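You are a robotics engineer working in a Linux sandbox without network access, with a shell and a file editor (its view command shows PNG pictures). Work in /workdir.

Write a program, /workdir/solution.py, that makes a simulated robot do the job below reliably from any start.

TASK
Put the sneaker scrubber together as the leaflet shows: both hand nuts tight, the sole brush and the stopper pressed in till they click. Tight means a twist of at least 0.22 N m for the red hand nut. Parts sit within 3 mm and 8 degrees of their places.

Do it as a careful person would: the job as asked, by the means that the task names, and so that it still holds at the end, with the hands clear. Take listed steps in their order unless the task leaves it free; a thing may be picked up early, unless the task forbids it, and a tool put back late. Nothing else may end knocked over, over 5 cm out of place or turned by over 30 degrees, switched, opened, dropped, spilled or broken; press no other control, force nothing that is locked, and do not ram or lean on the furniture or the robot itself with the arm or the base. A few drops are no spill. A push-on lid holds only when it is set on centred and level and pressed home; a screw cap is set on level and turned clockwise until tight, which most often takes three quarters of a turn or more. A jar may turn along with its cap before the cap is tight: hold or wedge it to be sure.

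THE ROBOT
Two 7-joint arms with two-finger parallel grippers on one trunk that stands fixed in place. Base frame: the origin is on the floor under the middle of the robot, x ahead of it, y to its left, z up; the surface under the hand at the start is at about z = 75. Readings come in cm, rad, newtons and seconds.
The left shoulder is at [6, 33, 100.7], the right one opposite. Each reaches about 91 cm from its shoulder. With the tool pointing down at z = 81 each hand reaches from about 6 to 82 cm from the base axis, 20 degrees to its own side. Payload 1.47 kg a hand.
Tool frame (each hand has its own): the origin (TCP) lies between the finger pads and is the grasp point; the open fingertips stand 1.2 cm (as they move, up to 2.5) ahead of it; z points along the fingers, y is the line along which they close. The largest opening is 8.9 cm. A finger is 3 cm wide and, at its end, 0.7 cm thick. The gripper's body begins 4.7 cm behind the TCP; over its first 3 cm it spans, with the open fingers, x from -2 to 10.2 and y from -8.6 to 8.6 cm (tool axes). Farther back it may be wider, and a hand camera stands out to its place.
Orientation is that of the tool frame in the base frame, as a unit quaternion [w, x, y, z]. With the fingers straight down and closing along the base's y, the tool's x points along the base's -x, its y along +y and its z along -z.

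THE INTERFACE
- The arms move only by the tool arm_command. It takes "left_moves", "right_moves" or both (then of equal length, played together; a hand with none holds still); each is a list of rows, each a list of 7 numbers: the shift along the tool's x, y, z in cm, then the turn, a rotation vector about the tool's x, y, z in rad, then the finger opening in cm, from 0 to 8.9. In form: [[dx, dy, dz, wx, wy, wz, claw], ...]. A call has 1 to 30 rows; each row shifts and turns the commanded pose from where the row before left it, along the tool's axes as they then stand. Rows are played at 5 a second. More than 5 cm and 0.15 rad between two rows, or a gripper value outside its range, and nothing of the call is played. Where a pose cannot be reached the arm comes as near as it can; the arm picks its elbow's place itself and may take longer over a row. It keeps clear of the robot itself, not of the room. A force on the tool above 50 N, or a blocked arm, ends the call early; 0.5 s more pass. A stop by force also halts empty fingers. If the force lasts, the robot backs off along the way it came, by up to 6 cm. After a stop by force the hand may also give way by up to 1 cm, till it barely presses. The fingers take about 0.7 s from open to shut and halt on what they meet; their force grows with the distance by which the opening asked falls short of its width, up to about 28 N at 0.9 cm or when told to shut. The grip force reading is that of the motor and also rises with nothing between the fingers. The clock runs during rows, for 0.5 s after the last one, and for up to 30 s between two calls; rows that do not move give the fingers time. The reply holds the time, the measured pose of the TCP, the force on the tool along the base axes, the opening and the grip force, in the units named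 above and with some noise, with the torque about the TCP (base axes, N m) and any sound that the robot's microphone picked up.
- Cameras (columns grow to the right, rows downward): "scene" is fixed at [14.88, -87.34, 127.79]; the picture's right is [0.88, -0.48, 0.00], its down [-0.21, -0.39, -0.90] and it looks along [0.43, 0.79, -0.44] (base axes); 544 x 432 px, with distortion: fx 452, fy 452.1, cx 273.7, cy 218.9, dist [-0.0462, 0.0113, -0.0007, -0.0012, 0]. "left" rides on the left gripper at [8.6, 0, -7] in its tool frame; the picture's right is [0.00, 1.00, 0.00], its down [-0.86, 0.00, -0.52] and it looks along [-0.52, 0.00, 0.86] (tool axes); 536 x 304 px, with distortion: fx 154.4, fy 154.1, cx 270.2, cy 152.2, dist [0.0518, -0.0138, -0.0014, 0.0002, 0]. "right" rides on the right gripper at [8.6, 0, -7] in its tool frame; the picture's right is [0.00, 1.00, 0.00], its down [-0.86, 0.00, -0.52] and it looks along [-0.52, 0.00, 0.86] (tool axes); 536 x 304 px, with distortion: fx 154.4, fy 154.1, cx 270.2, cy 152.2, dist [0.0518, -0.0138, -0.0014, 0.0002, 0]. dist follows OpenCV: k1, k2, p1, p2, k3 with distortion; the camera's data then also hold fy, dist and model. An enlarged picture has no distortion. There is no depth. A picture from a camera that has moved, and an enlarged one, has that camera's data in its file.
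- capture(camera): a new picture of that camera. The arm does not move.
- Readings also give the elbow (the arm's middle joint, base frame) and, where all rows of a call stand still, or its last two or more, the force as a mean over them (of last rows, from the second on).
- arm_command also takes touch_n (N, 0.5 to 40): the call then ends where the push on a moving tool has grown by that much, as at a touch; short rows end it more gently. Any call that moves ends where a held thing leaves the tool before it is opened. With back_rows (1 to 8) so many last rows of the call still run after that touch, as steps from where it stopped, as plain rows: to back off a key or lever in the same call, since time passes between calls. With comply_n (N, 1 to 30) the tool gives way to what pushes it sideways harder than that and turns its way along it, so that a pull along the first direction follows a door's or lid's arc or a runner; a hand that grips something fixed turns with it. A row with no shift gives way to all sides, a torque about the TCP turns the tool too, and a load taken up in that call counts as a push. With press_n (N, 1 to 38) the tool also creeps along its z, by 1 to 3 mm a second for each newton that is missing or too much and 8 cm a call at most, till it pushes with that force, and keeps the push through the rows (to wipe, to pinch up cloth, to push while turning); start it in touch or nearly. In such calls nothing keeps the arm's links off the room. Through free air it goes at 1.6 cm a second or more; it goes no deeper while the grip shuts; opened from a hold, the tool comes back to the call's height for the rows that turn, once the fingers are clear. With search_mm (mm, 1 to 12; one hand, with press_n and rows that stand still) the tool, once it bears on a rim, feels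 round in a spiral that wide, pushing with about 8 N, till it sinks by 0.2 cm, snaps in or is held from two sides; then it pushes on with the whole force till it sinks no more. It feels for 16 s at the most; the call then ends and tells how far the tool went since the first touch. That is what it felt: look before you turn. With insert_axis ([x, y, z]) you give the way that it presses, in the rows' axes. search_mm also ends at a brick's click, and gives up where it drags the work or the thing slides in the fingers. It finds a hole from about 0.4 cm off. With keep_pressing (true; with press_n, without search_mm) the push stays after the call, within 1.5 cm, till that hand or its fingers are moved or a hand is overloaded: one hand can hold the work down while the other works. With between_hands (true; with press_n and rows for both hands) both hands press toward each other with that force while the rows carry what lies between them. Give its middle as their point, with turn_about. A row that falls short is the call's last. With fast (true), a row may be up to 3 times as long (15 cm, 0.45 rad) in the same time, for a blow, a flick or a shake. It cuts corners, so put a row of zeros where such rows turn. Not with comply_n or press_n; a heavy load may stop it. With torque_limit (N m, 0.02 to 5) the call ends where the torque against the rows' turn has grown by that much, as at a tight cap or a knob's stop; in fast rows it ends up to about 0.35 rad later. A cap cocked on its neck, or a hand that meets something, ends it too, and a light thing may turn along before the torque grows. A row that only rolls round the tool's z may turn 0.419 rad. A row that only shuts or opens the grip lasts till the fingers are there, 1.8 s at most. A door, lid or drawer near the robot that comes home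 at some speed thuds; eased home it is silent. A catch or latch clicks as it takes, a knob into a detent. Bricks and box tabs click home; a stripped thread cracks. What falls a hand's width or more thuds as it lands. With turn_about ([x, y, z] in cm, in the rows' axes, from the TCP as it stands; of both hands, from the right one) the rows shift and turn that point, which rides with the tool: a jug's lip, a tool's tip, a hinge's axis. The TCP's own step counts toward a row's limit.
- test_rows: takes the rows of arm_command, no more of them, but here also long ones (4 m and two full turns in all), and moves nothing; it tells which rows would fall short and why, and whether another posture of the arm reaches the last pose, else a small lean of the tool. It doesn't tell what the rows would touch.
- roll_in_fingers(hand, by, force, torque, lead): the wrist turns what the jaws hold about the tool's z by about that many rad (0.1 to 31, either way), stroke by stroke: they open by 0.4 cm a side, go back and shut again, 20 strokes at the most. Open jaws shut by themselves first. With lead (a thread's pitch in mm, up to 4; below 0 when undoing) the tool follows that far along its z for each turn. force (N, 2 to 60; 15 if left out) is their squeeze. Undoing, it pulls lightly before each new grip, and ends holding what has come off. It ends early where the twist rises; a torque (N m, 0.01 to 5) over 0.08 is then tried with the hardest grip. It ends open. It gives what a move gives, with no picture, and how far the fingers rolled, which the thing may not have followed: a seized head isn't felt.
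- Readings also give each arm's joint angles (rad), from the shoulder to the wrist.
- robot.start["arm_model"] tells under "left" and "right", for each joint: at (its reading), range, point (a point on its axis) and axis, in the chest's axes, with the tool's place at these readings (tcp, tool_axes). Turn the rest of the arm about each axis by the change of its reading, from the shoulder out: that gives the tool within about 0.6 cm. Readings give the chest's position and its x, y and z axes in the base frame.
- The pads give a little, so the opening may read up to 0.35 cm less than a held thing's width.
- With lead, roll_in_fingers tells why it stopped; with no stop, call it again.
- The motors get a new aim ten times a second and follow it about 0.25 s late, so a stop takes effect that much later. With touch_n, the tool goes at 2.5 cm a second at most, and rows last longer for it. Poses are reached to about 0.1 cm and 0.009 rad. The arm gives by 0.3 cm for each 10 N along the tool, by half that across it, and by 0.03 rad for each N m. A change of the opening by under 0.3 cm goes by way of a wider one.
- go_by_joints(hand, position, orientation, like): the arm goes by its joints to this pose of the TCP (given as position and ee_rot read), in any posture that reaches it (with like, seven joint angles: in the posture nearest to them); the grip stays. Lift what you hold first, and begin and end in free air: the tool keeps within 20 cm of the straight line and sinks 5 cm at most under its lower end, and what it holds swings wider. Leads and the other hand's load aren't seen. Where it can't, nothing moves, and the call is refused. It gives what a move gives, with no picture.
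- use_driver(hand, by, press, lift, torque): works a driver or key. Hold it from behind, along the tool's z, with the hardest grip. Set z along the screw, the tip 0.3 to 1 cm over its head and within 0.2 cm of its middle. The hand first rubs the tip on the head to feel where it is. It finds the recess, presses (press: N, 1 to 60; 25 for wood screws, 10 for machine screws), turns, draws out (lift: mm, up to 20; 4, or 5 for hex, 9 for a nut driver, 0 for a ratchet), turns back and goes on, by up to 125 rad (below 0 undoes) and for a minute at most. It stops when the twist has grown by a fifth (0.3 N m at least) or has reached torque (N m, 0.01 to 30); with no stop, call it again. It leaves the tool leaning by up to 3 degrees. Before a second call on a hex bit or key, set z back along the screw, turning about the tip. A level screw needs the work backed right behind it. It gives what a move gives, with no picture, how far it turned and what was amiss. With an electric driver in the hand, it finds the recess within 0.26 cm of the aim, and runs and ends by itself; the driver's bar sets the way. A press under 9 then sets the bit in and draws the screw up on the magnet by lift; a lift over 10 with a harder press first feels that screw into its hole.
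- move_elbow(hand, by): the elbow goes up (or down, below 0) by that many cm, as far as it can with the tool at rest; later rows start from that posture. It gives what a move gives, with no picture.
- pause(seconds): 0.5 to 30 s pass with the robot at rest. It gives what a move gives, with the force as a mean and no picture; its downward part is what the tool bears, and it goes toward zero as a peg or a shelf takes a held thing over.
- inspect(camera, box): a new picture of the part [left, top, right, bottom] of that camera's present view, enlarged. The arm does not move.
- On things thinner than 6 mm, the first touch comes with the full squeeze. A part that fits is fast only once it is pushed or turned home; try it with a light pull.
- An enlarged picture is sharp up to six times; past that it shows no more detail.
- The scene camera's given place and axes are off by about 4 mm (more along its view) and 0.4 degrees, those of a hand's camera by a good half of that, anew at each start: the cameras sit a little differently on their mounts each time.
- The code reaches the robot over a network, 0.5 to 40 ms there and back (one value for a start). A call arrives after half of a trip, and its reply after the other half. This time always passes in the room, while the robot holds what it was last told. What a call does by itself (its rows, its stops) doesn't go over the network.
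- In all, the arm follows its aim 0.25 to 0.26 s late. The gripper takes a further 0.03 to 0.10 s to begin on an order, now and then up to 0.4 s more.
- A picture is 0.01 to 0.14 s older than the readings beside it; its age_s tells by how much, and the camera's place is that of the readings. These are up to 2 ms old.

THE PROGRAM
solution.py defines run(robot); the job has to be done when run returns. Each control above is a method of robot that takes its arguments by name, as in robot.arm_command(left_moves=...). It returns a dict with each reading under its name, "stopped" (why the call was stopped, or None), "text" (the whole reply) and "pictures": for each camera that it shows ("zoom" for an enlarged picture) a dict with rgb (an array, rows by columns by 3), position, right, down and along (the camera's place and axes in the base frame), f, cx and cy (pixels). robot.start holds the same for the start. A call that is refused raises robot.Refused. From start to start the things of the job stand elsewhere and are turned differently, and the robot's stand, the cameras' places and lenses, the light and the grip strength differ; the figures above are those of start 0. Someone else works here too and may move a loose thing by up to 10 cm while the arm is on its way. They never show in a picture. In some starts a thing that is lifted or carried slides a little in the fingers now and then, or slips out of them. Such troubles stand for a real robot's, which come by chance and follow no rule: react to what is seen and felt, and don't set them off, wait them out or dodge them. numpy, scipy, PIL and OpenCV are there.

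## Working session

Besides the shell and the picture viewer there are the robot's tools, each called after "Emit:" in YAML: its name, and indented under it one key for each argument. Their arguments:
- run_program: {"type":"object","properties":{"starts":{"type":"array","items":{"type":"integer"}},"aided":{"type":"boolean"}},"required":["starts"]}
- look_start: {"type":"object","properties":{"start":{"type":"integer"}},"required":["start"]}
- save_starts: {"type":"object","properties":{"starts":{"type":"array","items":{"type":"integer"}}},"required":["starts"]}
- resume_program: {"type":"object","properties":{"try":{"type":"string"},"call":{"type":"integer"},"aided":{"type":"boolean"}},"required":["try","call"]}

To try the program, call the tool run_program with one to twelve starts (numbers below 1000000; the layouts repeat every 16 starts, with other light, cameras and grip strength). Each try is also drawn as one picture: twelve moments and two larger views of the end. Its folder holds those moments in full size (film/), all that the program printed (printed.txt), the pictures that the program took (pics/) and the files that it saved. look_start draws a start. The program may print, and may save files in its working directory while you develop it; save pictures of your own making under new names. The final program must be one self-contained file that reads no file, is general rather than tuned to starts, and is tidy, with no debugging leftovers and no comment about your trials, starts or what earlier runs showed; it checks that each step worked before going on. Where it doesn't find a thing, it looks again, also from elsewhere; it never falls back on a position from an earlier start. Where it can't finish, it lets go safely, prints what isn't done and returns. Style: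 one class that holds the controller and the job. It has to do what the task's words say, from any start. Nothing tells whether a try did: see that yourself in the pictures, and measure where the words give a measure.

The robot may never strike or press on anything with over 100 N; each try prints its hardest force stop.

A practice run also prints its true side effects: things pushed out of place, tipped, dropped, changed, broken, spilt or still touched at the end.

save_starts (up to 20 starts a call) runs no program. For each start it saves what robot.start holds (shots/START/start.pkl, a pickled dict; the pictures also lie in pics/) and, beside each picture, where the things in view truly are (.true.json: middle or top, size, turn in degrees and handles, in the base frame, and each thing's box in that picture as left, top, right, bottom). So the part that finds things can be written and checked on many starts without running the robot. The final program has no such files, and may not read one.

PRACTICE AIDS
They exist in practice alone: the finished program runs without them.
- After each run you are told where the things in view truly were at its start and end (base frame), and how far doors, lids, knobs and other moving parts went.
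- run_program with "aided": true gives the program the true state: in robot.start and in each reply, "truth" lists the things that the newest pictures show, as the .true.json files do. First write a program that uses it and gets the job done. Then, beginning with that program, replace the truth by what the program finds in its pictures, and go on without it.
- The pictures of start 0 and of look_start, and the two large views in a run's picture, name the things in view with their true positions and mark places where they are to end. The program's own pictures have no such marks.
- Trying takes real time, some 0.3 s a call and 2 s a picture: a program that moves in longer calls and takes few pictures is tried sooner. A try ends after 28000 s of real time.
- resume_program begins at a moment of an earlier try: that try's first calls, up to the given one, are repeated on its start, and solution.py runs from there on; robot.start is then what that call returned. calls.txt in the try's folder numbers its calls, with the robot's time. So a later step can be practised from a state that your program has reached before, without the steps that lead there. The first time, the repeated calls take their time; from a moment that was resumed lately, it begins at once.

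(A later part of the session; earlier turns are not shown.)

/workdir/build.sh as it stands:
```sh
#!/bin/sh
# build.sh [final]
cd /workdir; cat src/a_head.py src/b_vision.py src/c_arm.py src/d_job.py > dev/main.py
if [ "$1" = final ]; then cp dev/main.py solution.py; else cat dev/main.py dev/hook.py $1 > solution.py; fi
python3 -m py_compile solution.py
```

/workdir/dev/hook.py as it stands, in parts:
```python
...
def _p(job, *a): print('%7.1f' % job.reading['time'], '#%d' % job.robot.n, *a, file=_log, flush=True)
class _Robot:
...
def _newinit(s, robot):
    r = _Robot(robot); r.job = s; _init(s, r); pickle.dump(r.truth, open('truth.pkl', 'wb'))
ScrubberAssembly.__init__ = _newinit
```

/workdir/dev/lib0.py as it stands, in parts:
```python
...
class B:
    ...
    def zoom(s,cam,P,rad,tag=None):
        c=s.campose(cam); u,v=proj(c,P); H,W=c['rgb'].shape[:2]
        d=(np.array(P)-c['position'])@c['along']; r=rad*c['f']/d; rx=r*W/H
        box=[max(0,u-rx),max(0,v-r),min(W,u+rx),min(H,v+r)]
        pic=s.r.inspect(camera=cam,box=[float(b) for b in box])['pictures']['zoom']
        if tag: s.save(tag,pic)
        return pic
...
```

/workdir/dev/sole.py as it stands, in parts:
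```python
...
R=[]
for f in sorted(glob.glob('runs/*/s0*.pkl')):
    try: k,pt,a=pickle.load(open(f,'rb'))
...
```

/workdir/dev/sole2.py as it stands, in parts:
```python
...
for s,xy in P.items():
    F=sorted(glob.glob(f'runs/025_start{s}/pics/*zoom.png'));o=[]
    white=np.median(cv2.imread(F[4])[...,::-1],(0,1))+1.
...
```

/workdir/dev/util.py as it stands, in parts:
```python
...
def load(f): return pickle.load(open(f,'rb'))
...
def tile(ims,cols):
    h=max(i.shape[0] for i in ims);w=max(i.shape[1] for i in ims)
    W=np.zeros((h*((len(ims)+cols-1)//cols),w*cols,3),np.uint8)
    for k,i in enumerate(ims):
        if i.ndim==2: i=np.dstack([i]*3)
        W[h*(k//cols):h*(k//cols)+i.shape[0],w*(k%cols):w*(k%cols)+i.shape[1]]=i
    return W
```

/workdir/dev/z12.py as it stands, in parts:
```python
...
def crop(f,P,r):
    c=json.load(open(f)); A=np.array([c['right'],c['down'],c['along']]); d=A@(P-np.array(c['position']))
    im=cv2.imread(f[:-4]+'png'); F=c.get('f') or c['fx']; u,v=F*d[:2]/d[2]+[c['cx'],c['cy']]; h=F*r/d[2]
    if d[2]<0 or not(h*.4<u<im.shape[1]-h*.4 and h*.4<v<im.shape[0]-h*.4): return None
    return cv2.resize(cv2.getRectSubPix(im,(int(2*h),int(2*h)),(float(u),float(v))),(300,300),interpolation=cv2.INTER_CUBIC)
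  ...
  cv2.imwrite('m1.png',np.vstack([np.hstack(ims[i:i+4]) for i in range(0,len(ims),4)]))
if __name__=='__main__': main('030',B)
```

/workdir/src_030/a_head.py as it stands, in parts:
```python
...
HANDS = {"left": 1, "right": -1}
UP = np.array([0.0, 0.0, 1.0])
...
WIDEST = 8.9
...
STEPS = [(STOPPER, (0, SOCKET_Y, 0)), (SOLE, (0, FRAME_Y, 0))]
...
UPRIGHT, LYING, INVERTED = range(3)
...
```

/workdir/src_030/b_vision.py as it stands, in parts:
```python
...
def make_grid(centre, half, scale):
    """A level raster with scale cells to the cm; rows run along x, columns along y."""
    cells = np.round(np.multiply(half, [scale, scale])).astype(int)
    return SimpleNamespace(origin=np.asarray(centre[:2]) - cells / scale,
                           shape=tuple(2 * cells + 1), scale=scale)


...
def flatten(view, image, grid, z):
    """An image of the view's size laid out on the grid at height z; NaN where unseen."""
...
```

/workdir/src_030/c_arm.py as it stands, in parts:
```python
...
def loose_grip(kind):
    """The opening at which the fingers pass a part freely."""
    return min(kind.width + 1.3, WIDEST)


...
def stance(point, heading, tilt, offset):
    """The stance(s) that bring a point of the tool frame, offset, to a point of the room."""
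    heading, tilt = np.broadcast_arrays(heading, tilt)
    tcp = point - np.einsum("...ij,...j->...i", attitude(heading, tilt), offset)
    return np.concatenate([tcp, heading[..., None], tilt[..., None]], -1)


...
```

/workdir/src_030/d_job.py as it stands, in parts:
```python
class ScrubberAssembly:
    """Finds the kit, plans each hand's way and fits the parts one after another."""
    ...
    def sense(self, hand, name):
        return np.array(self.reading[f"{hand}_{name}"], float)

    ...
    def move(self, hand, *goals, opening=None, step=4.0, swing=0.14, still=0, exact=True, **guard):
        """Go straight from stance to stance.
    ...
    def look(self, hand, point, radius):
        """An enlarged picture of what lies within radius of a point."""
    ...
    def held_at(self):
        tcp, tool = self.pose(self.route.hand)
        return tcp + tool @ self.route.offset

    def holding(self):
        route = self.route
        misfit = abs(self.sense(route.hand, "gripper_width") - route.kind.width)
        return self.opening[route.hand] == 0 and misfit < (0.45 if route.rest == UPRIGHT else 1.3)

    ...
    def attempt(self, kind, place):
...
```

View /workdir/runs/031_start63/film.png

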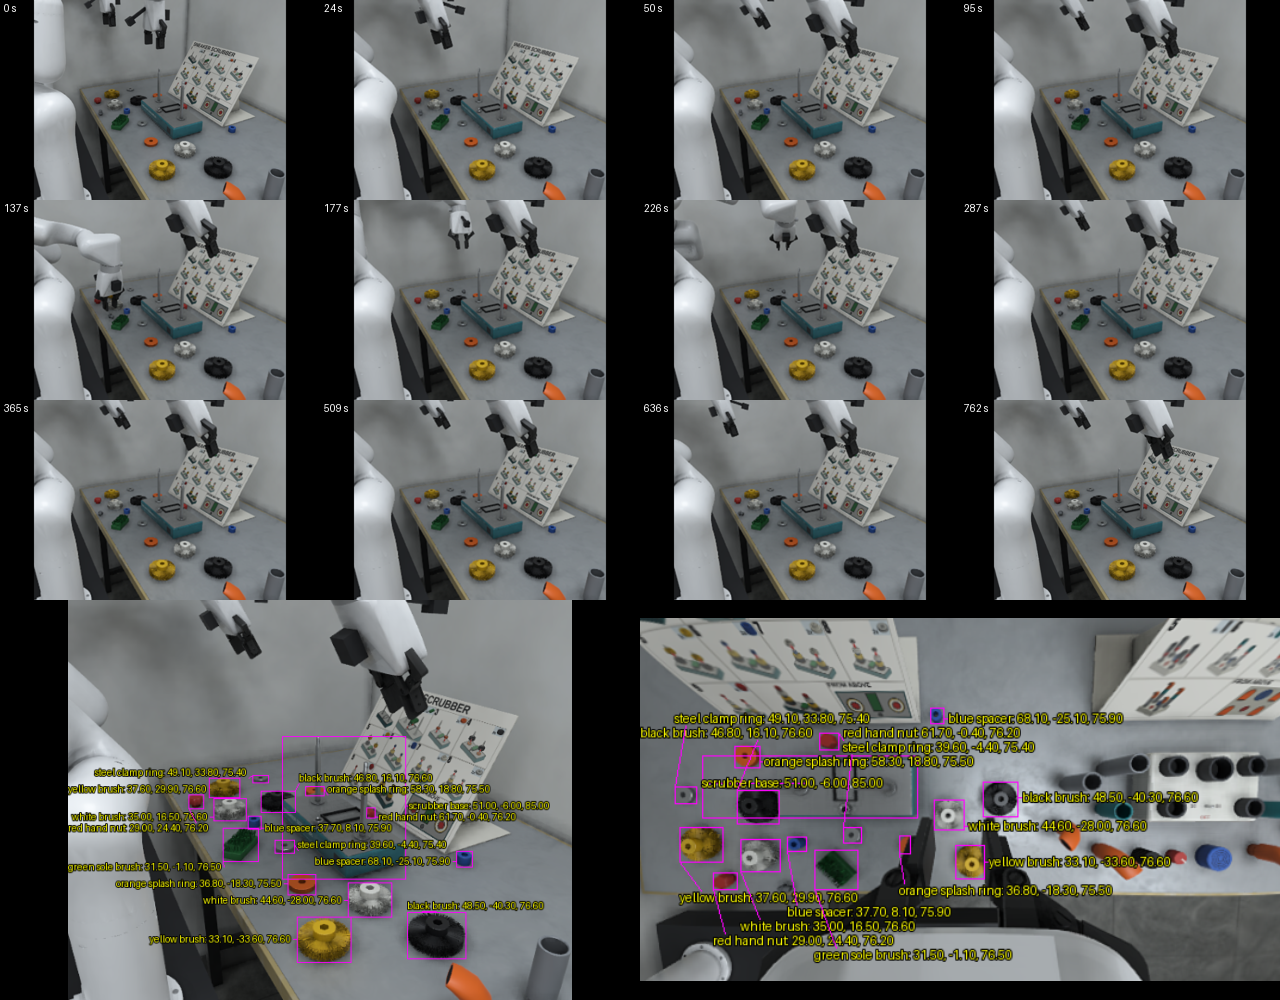

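```bash
cd /workdir; cat > dev/pics.py <<'EOF'
"""views from a final-build run's pics folder"""
import cv2,numpy as np,glob,json,sys
def index(d):
    calls=[int(l.split()[0]) for l in open(d+'/calls.txt') if 'inspect' in l]
    F=sorted(glob.glob(d+'/pics/*zoom.png'),key=lambda f:int(f.split('/')[-1].split('_')[0])); assert len(F)==len(calls)
    return dict(zip(calls,F))
def meta(f): return json.load(open(f[:-3]+'json'))
def aim(f,z=75):
    j=meta(f);im=cv2.imread(f);h,w=im.shape[:2]
    r=np.array(j['along'])+np.array(j['right'])*(w/2-j['cx'])/j['f']+np.array(j['down'])*(h/2-j['cy'])/j['f']
    return np.array(j['position'])+r*(z-j['position'][2])/r[2]
if __name__=='__main__':
    d='runs/'+sys.argv[1];m=index(d)
    if len(sys.argv)==2: print(' | '.join(f"{c} {aim(f)[0]:.0f},{aim(f)[1]:.0f} z{meta(f)['position'][2]:.0f} f{meta(f)['f']:.0f}" for c,f in m.items()))
    else:
        cols,sc=int(sys.argv[2]),float(sys.argv[3]);ims=[]
        for c in map(int,sys.argv[4:]):
            im=cv2.resize(cv2.imread(m[c]),(int(536*sc),int(304*sc)));cv2.putText(im,str(c),(4,16),0,.5,(0,255,255),2);ims.append(im)
        while len(ims)%cols: ims.append(ims[0]*0)
        cv2.imwrite('m1.png',np.vstack([np.hstack(ims[i:i+cols]) for i in range(0,len(ims),cols)]))
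EOF
python3 -m dev.pics 031_start63 | cut -c1-3000
```

```text
6 58,30 z117 f412 | 8 75,30 z117 f412 | 10 40,30 z117 f412 | 13 58,-40 z117 f412 | 15 40,-40 z117 f412 | 17 40,-3 z117 f412 | 19 58,-3 z117 f412 | 21 75,-3 z117 f412 | 23 75,-40 z117 f412 | 25 51,-6 z111 f433 | 27 52,-5 z114 f478 | 29 51,-6 z118 f499 | 31 52,-6 z111 f421 | 35 52,-5 z111 f428 | 37 52,-6 z114 f477 | 39 51,-5 z118 f503 | 41 52,-5 z111 f418 | 46 27,11 z102 f710 | 50 27,11 z94 f932 | 55 51,-4 z120 f571 | 57 36,11 z117 f412 | 58 30,6 z117 f934 | 59 23,12 z117 f930 | 63 30,6 z109 f932 | 76 51,-4 z120 f572 | 78 54,26 z117 f412 | 79 54,26 z117 f932 | 83 54,26 z110 f930 | 88 51,-4 z120 f571 | 90 54,26 z117 f412 | 91 54,26 z117 f932 | 92 43,13 z117 f936 | 96 53,26 z109 f930 | 101 51,-4 z120 f572 | 103 54,26 z117 f412 | 104 54,26 z117 f932 | 105 43,13 z117 f936 | 109 54,26 z111 f932 | 122 51,-4 z120 f571 | 124 36,11 z117 f412 | 125 26,11 z117 f932 | 132 51,-4 z120 f572 | 134 36,11 z117 f412 | 135 26,11 z117 f932 | 138 36,6 z117 f412 | 139 26,11 z117 f932 | 140 23,9 z117 f930 | 141 34,21 z117 f937 | 144 36,26 z117 f412 | 145 26,10 z117 f936 | 146 23,34 z117 f934 | 151 27,11 z110 f932 | 156 51,-4 z120 f572 | 158 36,11 z117 f412 | 159 26,11 z117 f932 | 160 23,12 z117 f932 | 164 27,11 z109 f930 | 173 51,-4 z120 f572 | 175 36,10 z117 f412 | 176 26,11 z117 f932 | 180 27,11 z110 f930 | 193 51,-4 z120 f572 | 195 54,26 z117 f412 | 196 54,26 z117 f932 | 197 43,13 z117 f934 | 200 50,26 z117 f412 | 201 54,27 z117 f934 | 202 46,9 z117 f937 | 205 63,25 z117 f412 | 206 54,27 z117 f932 | 207 58,3 z117 f941 | 210 49,6 z117 f412 | 211 54,27 z117 f939 | 214 63,6 z117 f412 | 215 54,27 z117 f937 | 216 58,-8 z117 f937 | 217 58,-16 z117 f941 | 221 54,26 z109 f932 | 226 51,-4 z120 f572 | 228 54,26 z117 f412 | 229 54,27 z117 f932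 | 230 43,13 z117 f936 | 233 50,26 z117 f412 | 234 54,27 z117 f934 | 235 46,9 z117 f939 | 238 63,26 z117 f412 | 239 53,26 z117 f930 | 240 58,3 z117 f939 | 244 54,27 z109 f932 | 258 51,-4 z120 f571 | 260 36,11 z117 f412 | 261 27,11 z117 f932 | 262 23,26 z117 f932 | 265 36,6 z117 f412 | 266 27,11 z117 f932 | 269 36,26 z117 f412 | 270 26,10 z117 f934 | 271 23,35 z117 f936 | 275 27,11 z110 f930 | 288 51,-4 z120 f571 | 290 36,-10 z117 f412 | 291 29,-11 z117 f930 | 295 30,-11 z110 f930 | 300 51,-4 z120 f572 | 302 36,-11 z117 f412 | 303 29,-11 z117 f930 | 307 30,-11 z110 f930
```

```bash
cd /workdir; python3 -m dev.pics 031_start63 3 0.85 17 46 50 57 58 63 79 83 109 125 151 164 290 295 307
```

```text
(no output)
```

View /workdir/m1.png

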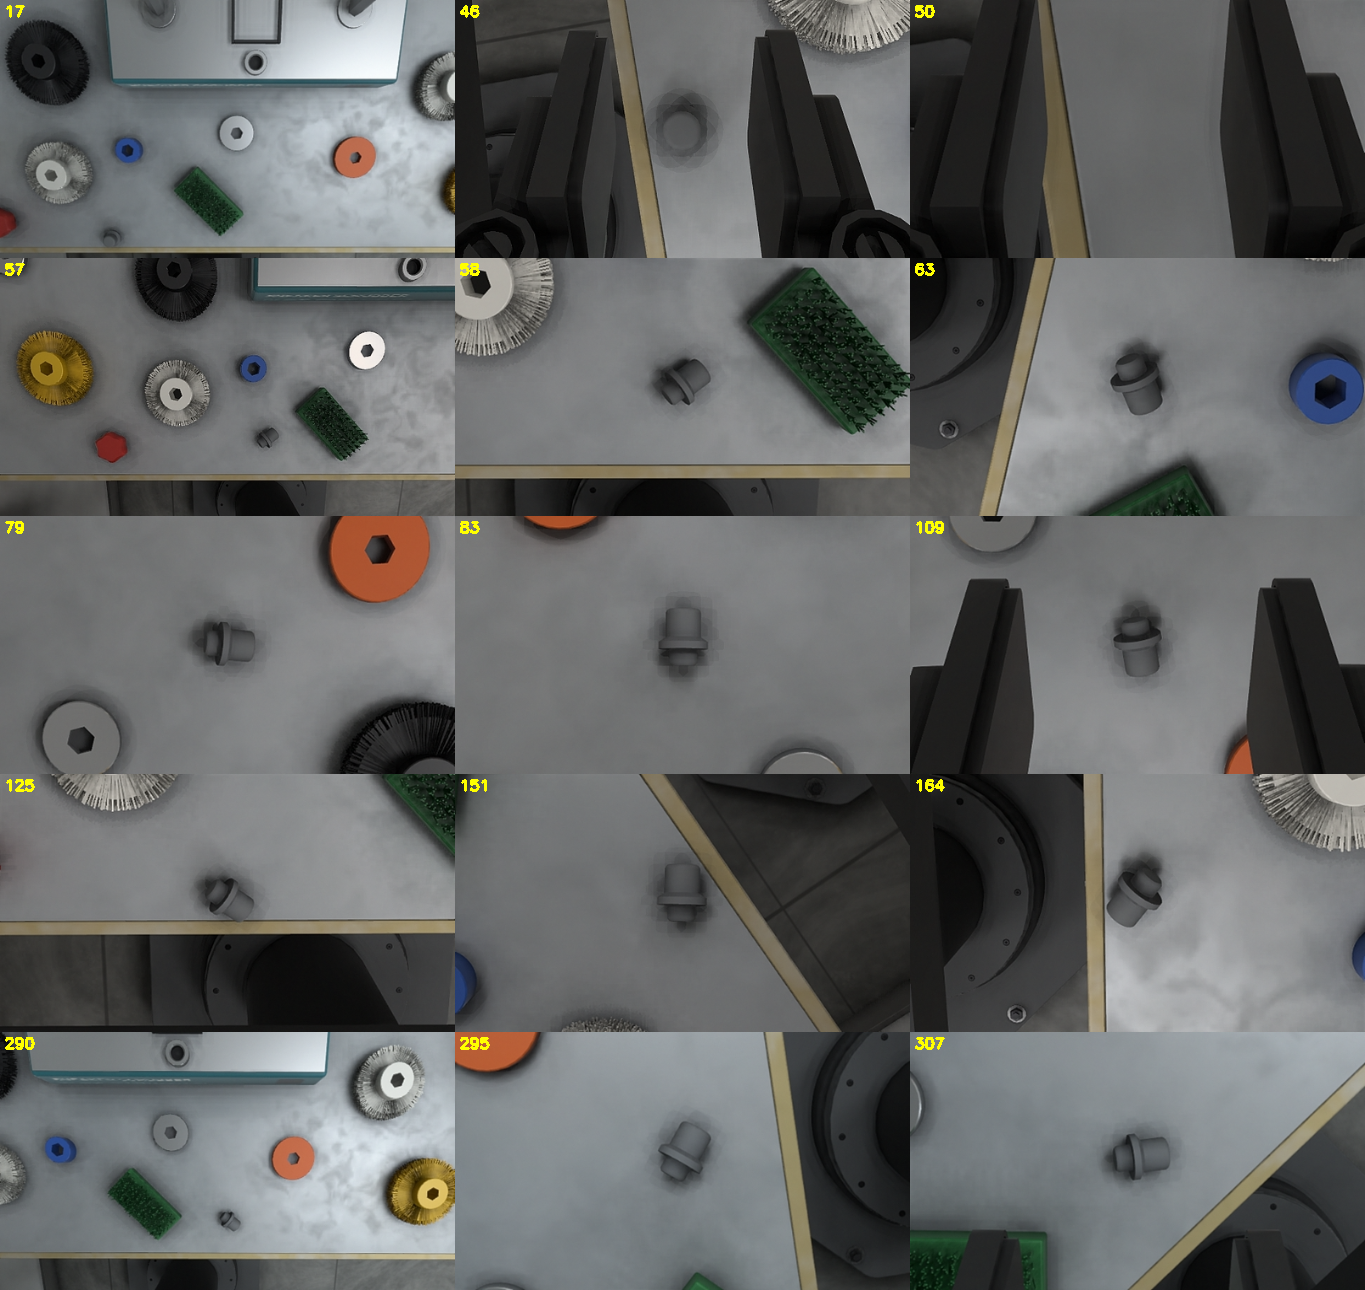

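```bash
cd /workdir; cat > dev/x_first.py <<'EOF'

def run(robot):
    job = ScrubberAssembly(robot)
    release = job.release
    def rel():
        r = job.route
        if not r.final and r.rest != UPRIGHT and job.holding():
            job.look(r.hand, job.held_at() + UP, 3)
            width = np.clip(job.sense(r.hand, "gripper_width") + 0.4, loose_grip(r.kind), WIDEST)
            _p(job, 'before release', job.stance[r.hand], job.sense(r.hand, 'gripper_width'), job.sense(r.hand, 'force'))
            job.move(r.hand, opening=width, still=1)
            job.look(r.hand, job.held_at() + UP, 3)
        release()
    job.release = rel
    print(any(job.attempt(*STEPS[0]) for _ in range(6)))
EOF
./build.sh dev/x_first.py; sed -n 44,78p runs/031_start63/calls.txt | tr '\n' ';'
```

```text
44 77.7 s test_rows;45 81.5 s arm_command;46 81.5 s inspect;47 85.8 s test_rows;48 86.5 s arm_command;49 88.2 s arm_command;50 88.2 s inspect;51 89.5 s arm_command;52 91.6 s arm_command;53 92.3 s arm_command;54 95.4 s go_by_joints;55 95.4 s inspect;56 97.9 s arm_command;57 97.9 s inspect;58 107.5 s inspect;59 108.4 s inspect;60 110.5 s go_by_joints;61 118.1 s test_rows;62 122.0 s arm_command;63 122.1 s inspect;64 127.8 s test_rows;65 128.5 s arm_command;66 137.0 s arm_command;67 140.3 s arm_command;68 141.9 s arm_command;69 146.2 s arm_command;70 148.1 s arm_command;71 151.1 s arm_command;72 152.0 s arm_command;73 154.5 s arm_command;74 155.2 s arm_command;75 157.4 s go_by_joints;76 157.4 s inspect;77 159.0 s arm_command;78 159.0 s inspect;
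```

Emit:
resume_program:
  try: "031_start63"
  call: 54
  aided: true

```text
start 63: the program crashed; ended at 123 s after 20 calls; force stops 0; side effects: none; picture: runs/032_start63/film.png
truly, at the start (base frame, cm): scrubber base middle [51.0, -6.0, 85.0], turned -90.0 degrees; orange splash ring middle [36.8, -18.3, 75.5], turned 72.0 degrees; orange splash ring middle [58.3, 18.8, 75.5], turned 123.0 degrees; black brush middle [46.8, 16.1, 76.6], turned -76.0 degrees; black brush middle [48.5, -40.3, 76.6], turned 93.0 degrees; yellow brush middle [33.1, -33.6, 76.6], turned -23.0 degrees; yellow brush middle [37.6, 29.9, 76.6], turned 30.0 degrees; blue spacer middle [37.7, 8.1, 75.9], turned -43.0 degrees; blue spacer middle [68.1, -25.1, 75.9], turned 35.0 degrees; white brush middle [35.0, 16.5, 76.6], turned -73.0 degrees; white brush middle [44.6, -28.0, 76.6], turned -106.0 degrees; steel clamp ring middle [39.6, -4.4, 75.4], turned 9.0 degrees; steel clamp ring middle [49.1, 33.8, 75.4], turned 14.0 degrees; red hand nut middle [29.0, 24.4, 76.2], turned -86.0 degrees; red hand nut middle [61.7, -0.4, 76.2], turned -15.0 degrees; green sole brush middle [31.5, -1.1, 76.5], turned -46.0 degrees
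truly, at the end (base frame, cm): scrubber base middle [51.0, -6.0, 85.0], turned -90.0 degrees; orange splash ring middle [36.8, -18.3, 75.5], turned 72.0 degrees; orange splash ring middle [58.3, 18.8, 75.5], turned 123.0 degrees; black brush middle [46.8, 16.1, 76.6], turned -76.0 degrees; black brush middle [48.5, -40.3, 76.6], turned 93.0 degrees; yellow brush middle [33.1, -33.6, 76.6], turned -23.0 degrees; yellow brush middle [37.6, 29.9, 76.6], turned 30.0 degrees; blue spacer middle [37.7, 8.1, 75.9], turned -43.0 degrees; blue spacer middle [68.1, -25.1, 75.9], turned 35.0 degrees; white brush middle [35.0, 16.5, 76.6], turned -73.0 degrees; white brush middle [44.6, -28.0, 76.6], turned -106.0 degrees; steel clamp ring middle [39.6, -4.4, 75.4], turned 9.0 degrees; steel clamp ring middle [49.1, 33.8, 75.4], turned 14.0 degrees; red hand nut middle [29.0, 24.4, 76.2], turned -86.0 degrees; red hand nut middle [61.7, -0.4, 76.2], turned -15.0 degrees; green sole brush middle [31.5, -1.1, 76.5], turned -46.0 degrees
Traceback (most recent call last):
  File "solution.py", line 1384, in run
    print(any(job.attempt(*STEPS[0]) for _ in range(6)))
          ~~~^^^^^^^^^^^^^^^^^^^^^^^^^^^^^^^^^^^^^^^^^^
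  File "solution.py", line 1384, in <genexpr>
    print(any(job.attempt(*STEPS[0]) for _ in range(6)))
              ~~~~~~~~~~~^^^^^^^^^^^
  File "solution.py", line 1287, in attempt
    return self.install(kind, place)
           ~~~~~~~~~~~~^^^^^^^^^^^^^
  File "solution.py", line 1330, in g
    try: r = f(s, *a, **k)
             ~^^^^^^^^^^^^
  File "solution.py", line 1275, in install
    self.survey()
    ~~~~~~~~~~~^^
  File "solution.py", line 800, in survey
    views.append(self.look(hand, middle, 11))
                 ~~~~~~~~~^^^^^^^^^^^^^^^^^^
  File "solution.py", line 721, in look
    camera = mounted(dict(self.robot.start["pictures"][hand], tcp=tcp, tool=tool), self.mounts[hand])
                          ~~~~~~~~~~~~~~~~~~~~~~~~~~~~^^^^^^
KeyError: 'right'
```

```bash
cd /workdir; python3 - <<'EOF'
from dev.ed import *
sub('dev/hook.py',("    r = _Robot(robot); r.job = s;","    if 'right' not in robot.start['pictures']: robot.start['pictures'] = {h: dict(rgb=np.zeros((304, 536, 3)), f=154.4, cx=268, cy=152) for h in HANDS}\n    r = _Robot(robot); r.job = s;"))
EOF
./build.sh dev/x_first.py
```

```text
(no output)
```

Emit:
resume_program:
  try: "031_start63"
  call: 54
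  aided: true

```text
start 63: the program ran to its end; ended at 537 s after 185 calls; force stops 0; side effects: none; picture: runs/033_start63/film.png
truly, at the start (base frame, cm): scrubber base middle [51.0, -6.0, 85.0], turned -90.0 degrees; orange splash ring middle [36.8, -18.3, 75.5], turned 72.0 degrees; orange splash ring middle [58.3, 18.8, 75.5], turned 123.0 degrees; black brush middle [46.8, 16.1, 76.6], turned -76.0 degrees; black brush middle [48.5, -40.3, 76.6], turned 93.0 degrees; yellow brush middle [33.1, -33.6, 76.6], turned -23.0 degrees; yellow brush middle [37.6, 29.9, 76.6], turned 30.0 degrees; blue spacer middle [37.7, 8.1, 75.9], turned -43.0 degrees; blue spacer middle [68.1, -25.1, 75.9], turned 35.0 degrees; white brush middle [35.0, 16.5, 76.6], turned -73.0 degrees; white brush middle [44.6, -28.0, 76.6], turned -106.0 degrees; steel clamp ring middle [39.6, -4.4, 75.4], turned 9.0 degrees; steel clamp ring middle [49.1, 33.8, 75.4], turned 14.0 degrees; red hand nut middle [29.0, 24.4, 76.2], turned -86.0 degrees; red hand nut middle [61.7, -0.4, 76.2], turned -15.0 degrees; green sole brush middle [31.5, -1.1, 76.5], turned -46.0 degrees
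truly, at the end (base frame, cm): scrubber base middle [51.0, -6.0, 85.0], turned -90.0 degrees; orange splash ring middle [36.8, -18.3, 75.5], turned 72.0 degrees; orange splash ring middle [58.3, 18.8, 75.5], turned 123.0 degrees; black brush middle [46.8, 16.1, 76.6], turned -76.0 degrees; black brush middle [48.5, -40.3, 76.6], turned 93.0 degrees; yellow brush middle [33.1, -33.6, 76.6], turned -23.0 degrees; yellow brush middle [37.6, 29.9, 76.6], turned 30.0 degrees; blue spacer middle [37.7, 8.1, 75.9], turned -43.0 degrees; blue spacer middle [68.1, -25.1, 75.9], turned 35.0 degrees; white brush middle [35.0, 16.5, 76.6], turned -73.0 degrees; white brush middle [44.6, -28.0, 76.6], turned -106.0 degrees; steel clamp ring middle [39.6, -4.4, 75.4], turned 9.0 degrees; steel clamp ring middle [49.1, 33.8, 75.4], turned 14.0 degrees; red hand nut middle [29.0, 24.4, 76.2], turned -86.0 degrees; red hand nut middle [61.7, -0.4, 76.2], turned -15.0 degrees; green sole brush middle [31.5, -1.1, 76.5], turned -46.0 degrees
stopper: it is not where it was
stopper: it is not where it was
stopper: it is not where it was
False
```

```bash
cd /workdir; grep -v "fit_base" runs/033_start63/log.txt | cut -c1-220
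```

```text
  146.9 #37 base [51.01 -5.99  4.71] leaflet [66.    1.    0.03] {'left': array([-0.25,  0.08,  0.13,  0.  , -0.  ,  0.  ]), 'right': array([ 0.27,  0.3 , -0.74, -0.  ,  0.  , -0.  ])}
  146.9 #37 [('sole brush', 31.7, -1.1, 0.92), ('hand nut', 61.8, -0.4, 0.92), ('hand nut', 29.0, 24.4, 0.89), ('white brush', 35.0, 16.5, 0.75), ('orange ring', 58.3, 18.9, 0.74), ('orange ring', 36.9, -18.2, 0.74), ('b
  161.9 #41 [('hand nut', 61.8, -0.3, 0.92), ('orange ring', 58.3, 18.9, 0.75), ('black brush', 46.8, 16.2, 0.7), ('steel ring', 39.6, -4.3, 0.5), ('sole brush', 31.7, -1.1, 0.92), ('hand nut', 29.0, 24.4, 0.89), ('white
  174.3 #44 [('orange ring', 58.4, 18.9, 0.74), ('blue spacer', 37.8, 8.1, 0.73), ('orange ring', 37.0, -18.3, 0.68), ('yellow brush', 37.7, 30.0, 0.67), ('black brush', 46.9, 16.2, 0.65), ('steel ring', 39.7, -4.4, 0.65
  186.9 #47 [('hand nut', 61.8, -0.3, 0.91), ('orange ring', 58.3, 18.9, 0.71), ('blue spacer', 37.8, 8.1, 0.73), ('orange ring', 37.0, -18.3, 0.68), ('yellow brush', 37.7, 30.0, 0.67), ('black brush', 46.9, 16.2, 0.65),
  186.9 #48   spot stopper [58.83 -6.88 75.  ] NONE
  200.6 #51 [('orange ring', 36.9, -18.3, 0.74), ('white brush', 44.6, -28.0, 0.72), ('steel ring', 39.7, -4.4, 0.7), ('black brush', 48.5, -40.4, 0.67), ('blue spacer', 37.8, 8.1, 0.64), ('hand nut', 61.8, -0.3, 0.91), 
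  200.6 #52   spot stopper [ 51.4  -36.82  75.  ] NONE
  213.0 #55 [('hand nut', 61.7, -0.3, 0.79), ('blue spacer', 68.2, -25.1, 0.71), ('black brush', 48.5, -40.3, 0.46), ('orange ring', 36.9, -18.3, 0.74), ('white brush', 44.6, -28.0, 0.72), ('steel ring', 39.7, -4.4, 0.7)
  224.0 #58 [('black brush', 46.9, 16.1, 0.71), ('blue spacer', 37.7, 8.1, 0.7), ('orange ring', 58.3, 18.8, 0.7), ('steel ring', 49.2, 33.8, 0.69), ('yellow brush', 37.7, 29.9, 0.66), ('hand nut', 61.7, -0.3, 0.79), ('b
  234.4 #61 [('orange ring', 58.3, 18.8, 0.72), ('steel ring', 49.2, 33.7, 0.69), ('black brush', 46.9, 16.1, 0.71), ('blue spacer', 37.7, 8.1, 0.7), ('yellow brush', 37.7, 29.9, 0.66), ('hand nut', 61.7, -0.3, 0.79), ('
  234.4 #62   spot stopper [58.84  4.62 75.  ] NONE
  234.4 #63   spot stopper [58.84  4.62 75.  ] NONE
  248.9 #66 [('sole brush', 31.6, -1.0, 0.95), ('hand nut', 29.0, 24.5, 0.9), ('blue spacer', 37.7, 8.1, 0.73), ('steel ring', 39.6, -4.3, 0.7), ('white brush', 35.0, 16.5, 0.66), ('black brush', 46.9, 16.2, 0.53), ('ora
  248.9 #67   spot stopper [30.15  6.3  75.  ] [ 0.04 -0.61  0.  ] yaw 219.9 score 0.41 LYING
  248.9 #68   spot stopper [23.69  9.03 75.  ] NONE
  263.1 #71 [('sole brush', 31.6, -1.2, 0.98), ('orange ring', 36.9, -18.3, 0.79), ('white brush', 44.6, -28.0, 0.73), ('yellow brush', 33.1, -33.6, 0.71), ('steel ring', 39.6, -4.4, 0.67), ('hand nut', 29.0, 24.5, 0.9),
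  263.1 #72   spot stopper [30.2  6.  75. ] [ 0.05 -0.16  0.  ] yaw 75.0 score 0.52 LYING
  272.7 #74 route stopper left dq 0.02 cost 61.3 tilt/pick/put [  8. 100. 160.] ('DETOUR', array([53.73, 26.33,  0.  ]))
  283.0 #76   spot stopper [30.25  5.84 75.  ] [-0.35  0.41  0.  ] yaw 305.0 score 0.47 LYING
  283.0 #77 route stopper left cost 60.2 tilt/pick/put [  8. 105.  75.] ('DETOUR', array([53.73, 26.33,  0.  ]))
  308.0 #84    > arm_command ['stopped in row 12 (left hand): TOUCH']
  310.9 #85 before release [53.68 26.29 77.89  1.31  0.14] 2.07 [0.7 0.2 0.3]
  320.1 #94 [('orange ring', 58.3, 18.9, 0.73), ('black brush', 46.9, 16.2, 0.71), ('steel ring', 49.2, 33.8, 0.69), ('sole brush', 31.6, -1.2, 0.98), ('orange ring', 36.9, -18.3, 0.79), ('white brush', 44.6, -28.0, 0.73
  320.1 #95   spot stopper [53.81 26.2  75.  ] [ 0.   -0.01  0.  ] yaw 262.5 score 0.49 LYING
  328.5 #97 route stopper left dq 0.01 cost 39.4 tilt/pick/put [ -35.  -95. -155.] ('DETOUR', array([42.26, 23.06,  0.  ]))
  338.4 #99   spot stopper [53.81 26.19 75.  ] NONE
  338.4 #99 !!! SETBACK in install it is not where it was [3.35, 8.91]
  347.8 #106 [('orange ring', 58.3, 18.8, 0.73), ('steel ring', 49.2, 33.7, 0.68), ('black brush', 46.9, 16.1, 0.66), ('sole brush', 31.6, -1.2, 0.98), ('orange ring', 36.9, -18.3, 0.79), ('white brush', 44.6, -28.0, 0.7
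  347.8 #107   spot stopper [53.82 26.1  75.  ] [-0.04  0.04  0.  ] yaw 262.5 score 0.49 LYING
  347.8 #108   spot stopper [43.9  13.94 75.  ] NONE
  357.6 #110 route stopper left dq 0.01 cost 63.7 tilt/pick/put [  0. -35. -35.] ('DETOUR', array([42.26, 23.06,  0.  ]))
  366.3 #112   spot stopper [53.78 26.14 75.  ] NONE
  366.3 #112 !!! SETBACK in install it is not where it was [3.36, 8.91]
  374.3 #119 [('orange ring', 58.3, 18.8, 0.71), ('black brush', 46.9, 16.1, 0.69), ('steel ring', 49.2, 33.7, 0.69), ('sole brush', 31.6, -1.2, 0.98), ('orange ring', 36.9, -18.3, 0.79), ('white brush', 44.6, -28.0, 0.7
  374.3 #120   spot stopper [53.8 26.1 75. ] [-0.05 -0.01  0.  ] yaw 262.5 score 0.49 LYING
  381.9 #122 route stopper left dq 0.01 cost 68.1 tilt/pick/put [30. 95. 95.] ('DETOUR', array([42.26, 23.06,  0.  ]))
  390.9 #124   spot stopper [53.75 26.1  75.  ] [0.06 0.04 0.  ] yaw 262.5 score 0.50 LYING
  390.9 #125 route stopper left cost 63.7 tilt/pick/put [  8. 105. 105.] ('DETOUR', array([42.26, 23.06,  0.  ]))
  417.1 #133 before release [42.25 23.08 77.73  1.83  0.14] 2.05 [ 0.5 -0.6  0.9]
  427.1 #142 [('hand nut', 29.0, 24.4, 0.94), ('sole brush', 31.7, -0.9, 0.91), ('steel ring', 49.2, 33.8, 0.69), ('black brush', 46.9, 16.2, 0.69), ('blue spacer', 37.7, 8.1, 0.67), ('yellow brush', 37.7, 30.0, 0.67), (
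  427.1 #143   spot stopper [42.72 22.94 75.  ] [-0.03 -0.03  0.  ] yaw 276.7 score 0.42 LYING
  427.1 #144   spot stopper [46.16  9.77 75.  ] NONE
  440.1 #147 [('hand nut', 29.1, 24.4, 0.87), ('white brush', 35.1, 16.5, 0.72), ('blue spacer', 37.8, 8.0, 0.7), ('yellow brush', 37.7, 29.9, 0.66), ('black brush', 46.9, 16.1, 0.48), ('sole brush', 31.7, -0.9, 0.91), (
  440.1 #148   spot stopper [42.65 22.88 75.  ] [ 0.06 -0.02  0.  ] yaw 276.7 score 0.50 LYING
  440.1 #149   spot stopper [23.93 34.56 75.  ] NONE
  450.9 #151 route stopper left dq 0.01 cost 57.0 tilt/pick/put [  8. -60. -60.] ('DETOUR', array([53.73, 26.33,  0.  ]))
  459.8 #153   spot stopper [42.71 22.86 75.  ] NONE
  459.8 #153 !!! SETBACK in install it is not where it was [3.35, 8.91]
  467.8 #160 [('sole brush', 31.6, -0.9, 0.91), ('hand nut', 29.0, 24.4, 0.89), ('white brush', 35.0, 16.5, 0.7), ('blue spacer', 37.7, 8.1, 0.69), ('steel ring', 49.1, 33.8, 0.66), ('yellow brush', 37.6, 30.0, 0.66), ('
  467.8 #161   spot stopper [42.53 22.86 75.  ] [0.05 0.06 0.  ] yaw 276.7 score 0.41 LYING
  467.8 #162   spot stopper [46.1   9.61 75.  ] NONE
  479.6 #165 [('hand nut', 29.0, 24.4, 0.84), ('blue spacer', 37.7, 8.1, 0.72), ('white brush', 35.1, 16.5, 0.7), ('yellow brush', 37.7, 30.0, 0.63), ('black brush', 46.9, 16.2, 0.53), ('sole brush', 31.6, -0.9, 0.91), (
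  479.6 #166   spot stopper [42.57 22.97 75.  ] [ 0.07 -0.06  0.  ] yaw 276.7 score 0.49 LYING
  479.6 #167   spot stopper [23.9  34.68 75.  ] NONE
  490.1 #169 route stopper left dq 0.01 cost 59.5 tilt/pick/put [  8. 110. 110.] ('DETOUR', array([53.73, 26.33,  0.  ]))
  500.0 #171   spot stopper [42.63 22.91 75.  ] [0.06 0.02 0.  ] yaw 283.8 score 0.48 LYING
  500.0 #172 route stopper left cost 59.8 tilt/pick/put [  22.  125. -115.] ('DETOUR', array([53.73, 26.33,  0.  ]))
  529.3 #180    > arm_command ['stopped in row 12 (left hand): TOUCH']
  532.3 #181 before release [53.8  26.49 78.04 -2.01  0.38] 2.1 [ 0.4 -0.1 -0.4]
```

```bash
cd /workdir; for d in runs/*; do [ -f $d/log.txt ] && n=$(grep -c "spot stopper.*LYING" $d/log.txt) && [ $n -gt 0 ] && echo -n "$d $n; "; done; echo; grep "spot stopper.*LYING" runs/0[12]*/log.txt | cut -c6-140 | head -50; nproc; cat dev/show.py
```

```text
runs/020_start0 10; runs/020_start4 19; runs/021_start0 3; runs/021_start10 17; runs/021_start7 16; runs/022_start7 17; runs/033_start63 12; 
020_start0/log.txt:   93.5 #62   spot stopper [ 51.61 -36.44  75.  ] [0.05 0.05 0.  ] yaw 82.5 score 0.50 LYING
020_start0/log.txt:   93.5 #64   spot stopper [ 38.69 -21.08  75.  ] [-0.05 -0.63  0.  ] yaw 0.0 score 0.39 LYING
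020_start0/log.txt:  113.0 #68   spot stopper [ 51.66 -36.39  75.  ] [-0.03 -0.08  0.  ] yaw 82.5 score 0.51 LYING
020_start0/log.txt:  178.2 #103   spot stopper [33.96  8.13 75.  ] [-0.14  0.11  0.  ] yaw 45.0 score 0.43 LYING
020_start0/log.txt:  198.0 #108   spot stopper [36.89 11.03 75.  ] [-0.23  0.19  0.  ] yaw 45.0 score 0.41 LYING
020_start0/log.txt:  212.6 #113   spot stopper [27.61 11.13 75.  ] [-0.09  0.34  0.  ] yaw 45.0 score 0.40 LYING
020_start0/log.txt:  232.5 #117   spot stopper [36.72 -4.6  75.  ] [-0.34  0.64  0.  ] yaw 45.0 score 0.37 LYING
020_start0/log.txt:  250.8 #121   spot stopper [27.78 -4.68 75.  ] [-0.23  0.09  0.  ] yaw 225.0 score 0.39 LYING
020_start0/log.txt:  297.5 #132   spot stopper [27.91 26.41 75.  ] [-0.52  0.32  0.  ] yaw 45.0 score 0.35 LYING
020_start0/log.txt:  431.0 #163   spot stopper [ 64.53 -59.99  75.  ] [-0.45  0.35  0.  ] yaw 217.5 score 0.35 LYING
020_start4/log.txt:   96.2 #62   spot stopper [ 37.44 -30.99  75.  ] [ 0.   -0.03  0.  ] yaw 7.5 score 0.65 LYING
020_start4/log.txt:   96.2 #63   spot stopper [ 28.38 -21.62  75.  ] [-0.08  0.39  0.  ] yaw 0.0 score 0.41 LYING
020_start4/log.txt:  114.1 #67   spot stopper [ 37.45 -31.01  75.  ] [-0.04 -0.04  0.  ] yaw 15.0 score 0.50 LYING
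020_start4/log.txt:  120.8 #76   spot stopper [ 37.47 -31.01  75.  ] [-0.05 -0.03  0.  ] yaw 7.5 score 0.62 LYING
020_start4/log.txt:  139.0 #82   spot stopper [ 37.42 -31.05  75.  ] [-0.04  0.04  0.  ] yaw 15.0 score 0.49 LYING
020_start4/log.txt:  146.1 #90   spot stopper [ 37.44 -31.05  75.  ] [0.   0.01 0.  ] yaw 7.5 score 0.61 LYING
020_start4/log.txt:  190.0 #110   spot stopper [ 37.76 -32.97  75.  ] [-0.01 -0.04  0.  ] yaw 345.0 score 0.64 LYING
020_start4/log.txt:  207.9 #116   spot stopper [ 37.76 -33.01  75.  ] [ 0.03 -0.02  0.  ] yaw 345.0 score 0.49 LYING
020_start4/log.txt:  272.0 #152   spot stopper [28.36 -3.02 75.  ] [-0.15 -0.85  0.  ] yaw 352.5 score 0.37 LYING
020_start4/log.txt:  272.0 #153   spot stopper [27.54  3.83 75.  ] [ 0.07 -0.19  0.  ] yaw 225.0 score 0.35 LYING
020_start4/log.txt:  290.2 #157   spot stopper [34.9  -5.07 75.  ] [-0.05 -0.04  0.  ] yaw 37.5 score 0.51 LYING
020_start4/log.txt:  306.5 #163   spot stopper [34.85 -5.11 75.  ] [-0.05  0.01  0.  ] yaw 37.5 score 0.49 LYING
020_start4/log.txt:  372.0 #198   spot stopper [28.39 -2.92 75.  ] [-0.16 -0.03  0.  ] yaw 0.0 score 0.42 LYING
020_start4/log.txt:  390.2 #204   spot stopper [28.45  4.16 75.  ] [-0.16 -0.09  0.  ] yaw 0.0 score 0.41 LYING
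020_start4/log.txt:  405.7 #208   spot stopper [ 28.37 -11.07  75.  ] [-0.12 -0.08  0.  ] yaw 0.0 score 0.45 LYING
020_start4/log.txt:  456.2 #219   spot stopper [28.64 38.2  75.  ] [ 0.25 -0.01  0.  ] yaw 270.0 score 0.40 LYING
020_start4/log.txt:  456.2 #220   spot stopper [28.13 19.54 75.  ] [-0.04 -0.21  0.  ] yaw 7.5 score 0.41 LYING
020_start4/log.txt:  472.2 #225   spot stopper [ 28.48 -26.2   75.  ] [-0.19 -0.2   0.  ] yaw 0.0 score 0.43 LYING
020_start4/log.txt:  675.2 #270   spot stopper [ 99.57 -33.19  75.  ] [-0.05  0.05  0.  ] yaw 300.0 score 0.39 LYING
021_start0/log.txt:  101.5 #63   spot stopper [ 38.56 -21.49  75.  ] [ 0.   -0.08  0.  ] yaw 0.0 score 0.45 LYING
021_start0/log.txt:  156.4 #84   spot stopper [54.27  7.87 75.  ] [-0.09 -0.04  0.  ] yaw 100.3 score 0.46 LYING
021_start0/log.txt:  170.6 #88   spot stopper [54.18  7.83 75.  ] [0.01 0.08 0.  ] yaw 100.3 score 0.46 LYING
021_start10/log.txt:  126.2 #61   spot stopper [41.16 -7.46 75.  ] [-0.36  0.38  0.  ] yaw 14.3 score 0.41 LYING
021_start10/log.txt:  136.4 #65   spot stopper [40.72 -7.07 75.  ] [-0.1  -0.16  0.  ] yaw 28.6 score 0.42 LYING
021_start10/log.txt:  136.4 #67   spot stopper [28.05 -4.62 75.  ] [-0.37  0.03  0.  ] yaw 222.0 score 0.41 LYING
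021_start10/log.txt:  149.0 #71   spot stopper [41.13 -7.38 75.  ] [-0.05 -0.1   0.  ] yaw 150.4 score 0.46 LYING
021_start10/log.txt:  149.0 #72   spot stopper [27.65 11.41 75.  ] [ 0.31 -0.39  0.  ] yaw 43.0 score 0.41 LYING
021_start10/log.txt:  166.6 #78   spot stopper [41.08 -7.48 75.  ] [-0.43  0.53  0.  ] yaw 14.3 score 0.46 LYING
021_start10/log.txt:  224.4 #94   spot stopper [ 39.02 -19.06  75.  ] [ 0.07 -0.09  0.  ] yaw 128.9 score 0.44 LYING
021_start10/log.txt:  234.3 #98   spot stopper [ 39.   -19.03  75.  ] [ 0.11 -0.18  0.  ] yaw 128.9 score 0.44 LYING
021_start10/log.txt:  234.3 #99   spot stopper [27.92 -4.45 75.  ] [-0.33 -0.02  0.  ] yaw 222.0 score 0.41 LYING
021_start10/log.txt:  244.9 #103   spot stopper [ 39.17 -19.02  75.  ] [-0.13 -0.03  0.  ] yaw 128.9 score 0.48 LYING
021_start10/log.txt:  259.4 #107   spot stopper [ 39.04 -19.06  75.  ] [0.1 0.  0. ] yaw 128.9 score 0.45 LYING
021_start10/log.txt:  389.8 #147   spot stopper [ 35.92 -12.48  75.  ] [0.05 0.01 0.  ] yaw 128.9 score 0.41 LYING
021_start10/log.txt:  389.8 #148   spot stopper [27.95 -4.52 75.  ] [-0.28 -0.02  0.  ] yaw 222.0 score 0.42 LYING
021_start10/log.txt:  401.1 #152   spot stopper [ 36.4  -12.78  75.  ] [0.04 0.27 0.  ] yaw 243.5 score 0.43 LYING
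021_start10/log.txt:  412.5 #156   spot stopper [ 35.92 -12.51  75.  ] [-0.06 -0.11  0.  ] yaw 128.9 score 0.47 LYING
021_start10/log.txt:  412.5 #157   spot stopper [27.74 11.32 75.  ] [-0.02 -0.09  0.  ] yaw 50.1 score 0.42 LYING
021_start10/log.txt:  429.7 #163   spot stopper [ 35.86 -12.62  75.  ] [0.05 0.19 0.  ] yaw 128.9 score 0.41 LYING
021_start7/log.txt:  172.7 #101   spot stopper [44.5  22.45 75.  ] [-0.07 -0.08  0.  ] yaw 85.9 score 0.41 LYING
2
import sys,glob
from dev.util import *
d=sorted(glob.glob(f'runs/{sys.argv[1]}*'))[0]
ims=[]
for n in sys.argv[4:]:
    dd=d
    if ':' in n: r,n=n.split(':'); dd=sorted(glob.glob(f'runs/{r}*'))[0]
    v=load(f'{dd}/v{int(n):04d}.pkl');im=np.uint8(255*(v['rgb'][...,::-1]/255.)**.7);sc=float(sys.argv[3])
    im=cv2.resize(im,None,fx=sc,fy=sc,interpolation=cv2.INTER_AREA);cv2.putText(im,n,(3,14),0,.5,(0,0,255));ims.append(im)
cv2.imwrite('m1.png',tile(ims,int(sys.argv[2])))
```

```bash
cd /workdir; cat > dev/stop_data.py <<'EOF'
from dev.tp import *
from dev.util import tile
from dev.pics import index,meta,aim
import re
def loadv(d,n):
    v=pickle.load(open(f'{d}/v{n:04d}.pkl','rb'));v['rgb']=np.float32(v['rgb']/v['white']);return v
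def picview(f,white):
    j=meta(f);return dict(rgb=np.float32(cv2.imread(f)[...,::-1]/white),eye=np.array(j['position']),axes=np.array([j['right'],j['down'],j['along']]).T,f=j['f'],cx=j['cx'],cy=j['cy'])
def dataset():
    D=[]
    for d in 'runs/020_start0 runs/020_start4 runs/021_start0 runs/021_start10 runs/021_start7 runs/022_start7 runs/033_start63'.split():
        for f in sorted(glob.glob(d+'/s0*.pkl')):
            k,p,a=pickle.load(open(f,'rb'));n=int(f[-8:-4])
            if k=='stopper' and abs(p[2]-75)<.01 or k=='stopper' and abs(p[2]-80)<.01: D.append((d[6:8]+'_'+d.split('start')[1]+':%d'%n,loadv(d,n),np.array(p,float)))
    m=index('runs/031_start63');W=[np.median(cv2.imread(m[c])[...,::-1],(0,1))+1 for c in (6,13)]
    for c,f in m.items():
        if c>57 and meta(f)['f']>900: D.append(('31:%d'%c,picview(f,W[c>289]),aim(f,77.3)-2.3*UP))
    return D
if __name__=='__main__':
    D=dataset();print(len(D));ims=[]
    for i,(n,v,p) in enumerate(D):
        im=np.nan_to_num(flatten(v,v['rgb'],make_grid(p,2.5,18),p[2]+1.05));im=np.uint8(np.clip(im/np.median(im)*150,0,255))[...,::-1].copy()
        cv2.putText(im,str(i),(1,9),0,.35,(0,255,255));ims.append(im)
    cv2.imwrite('m1.png',tile(ims,17))
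EOF
python3 -m dev.stop_data
```

```text
320
```

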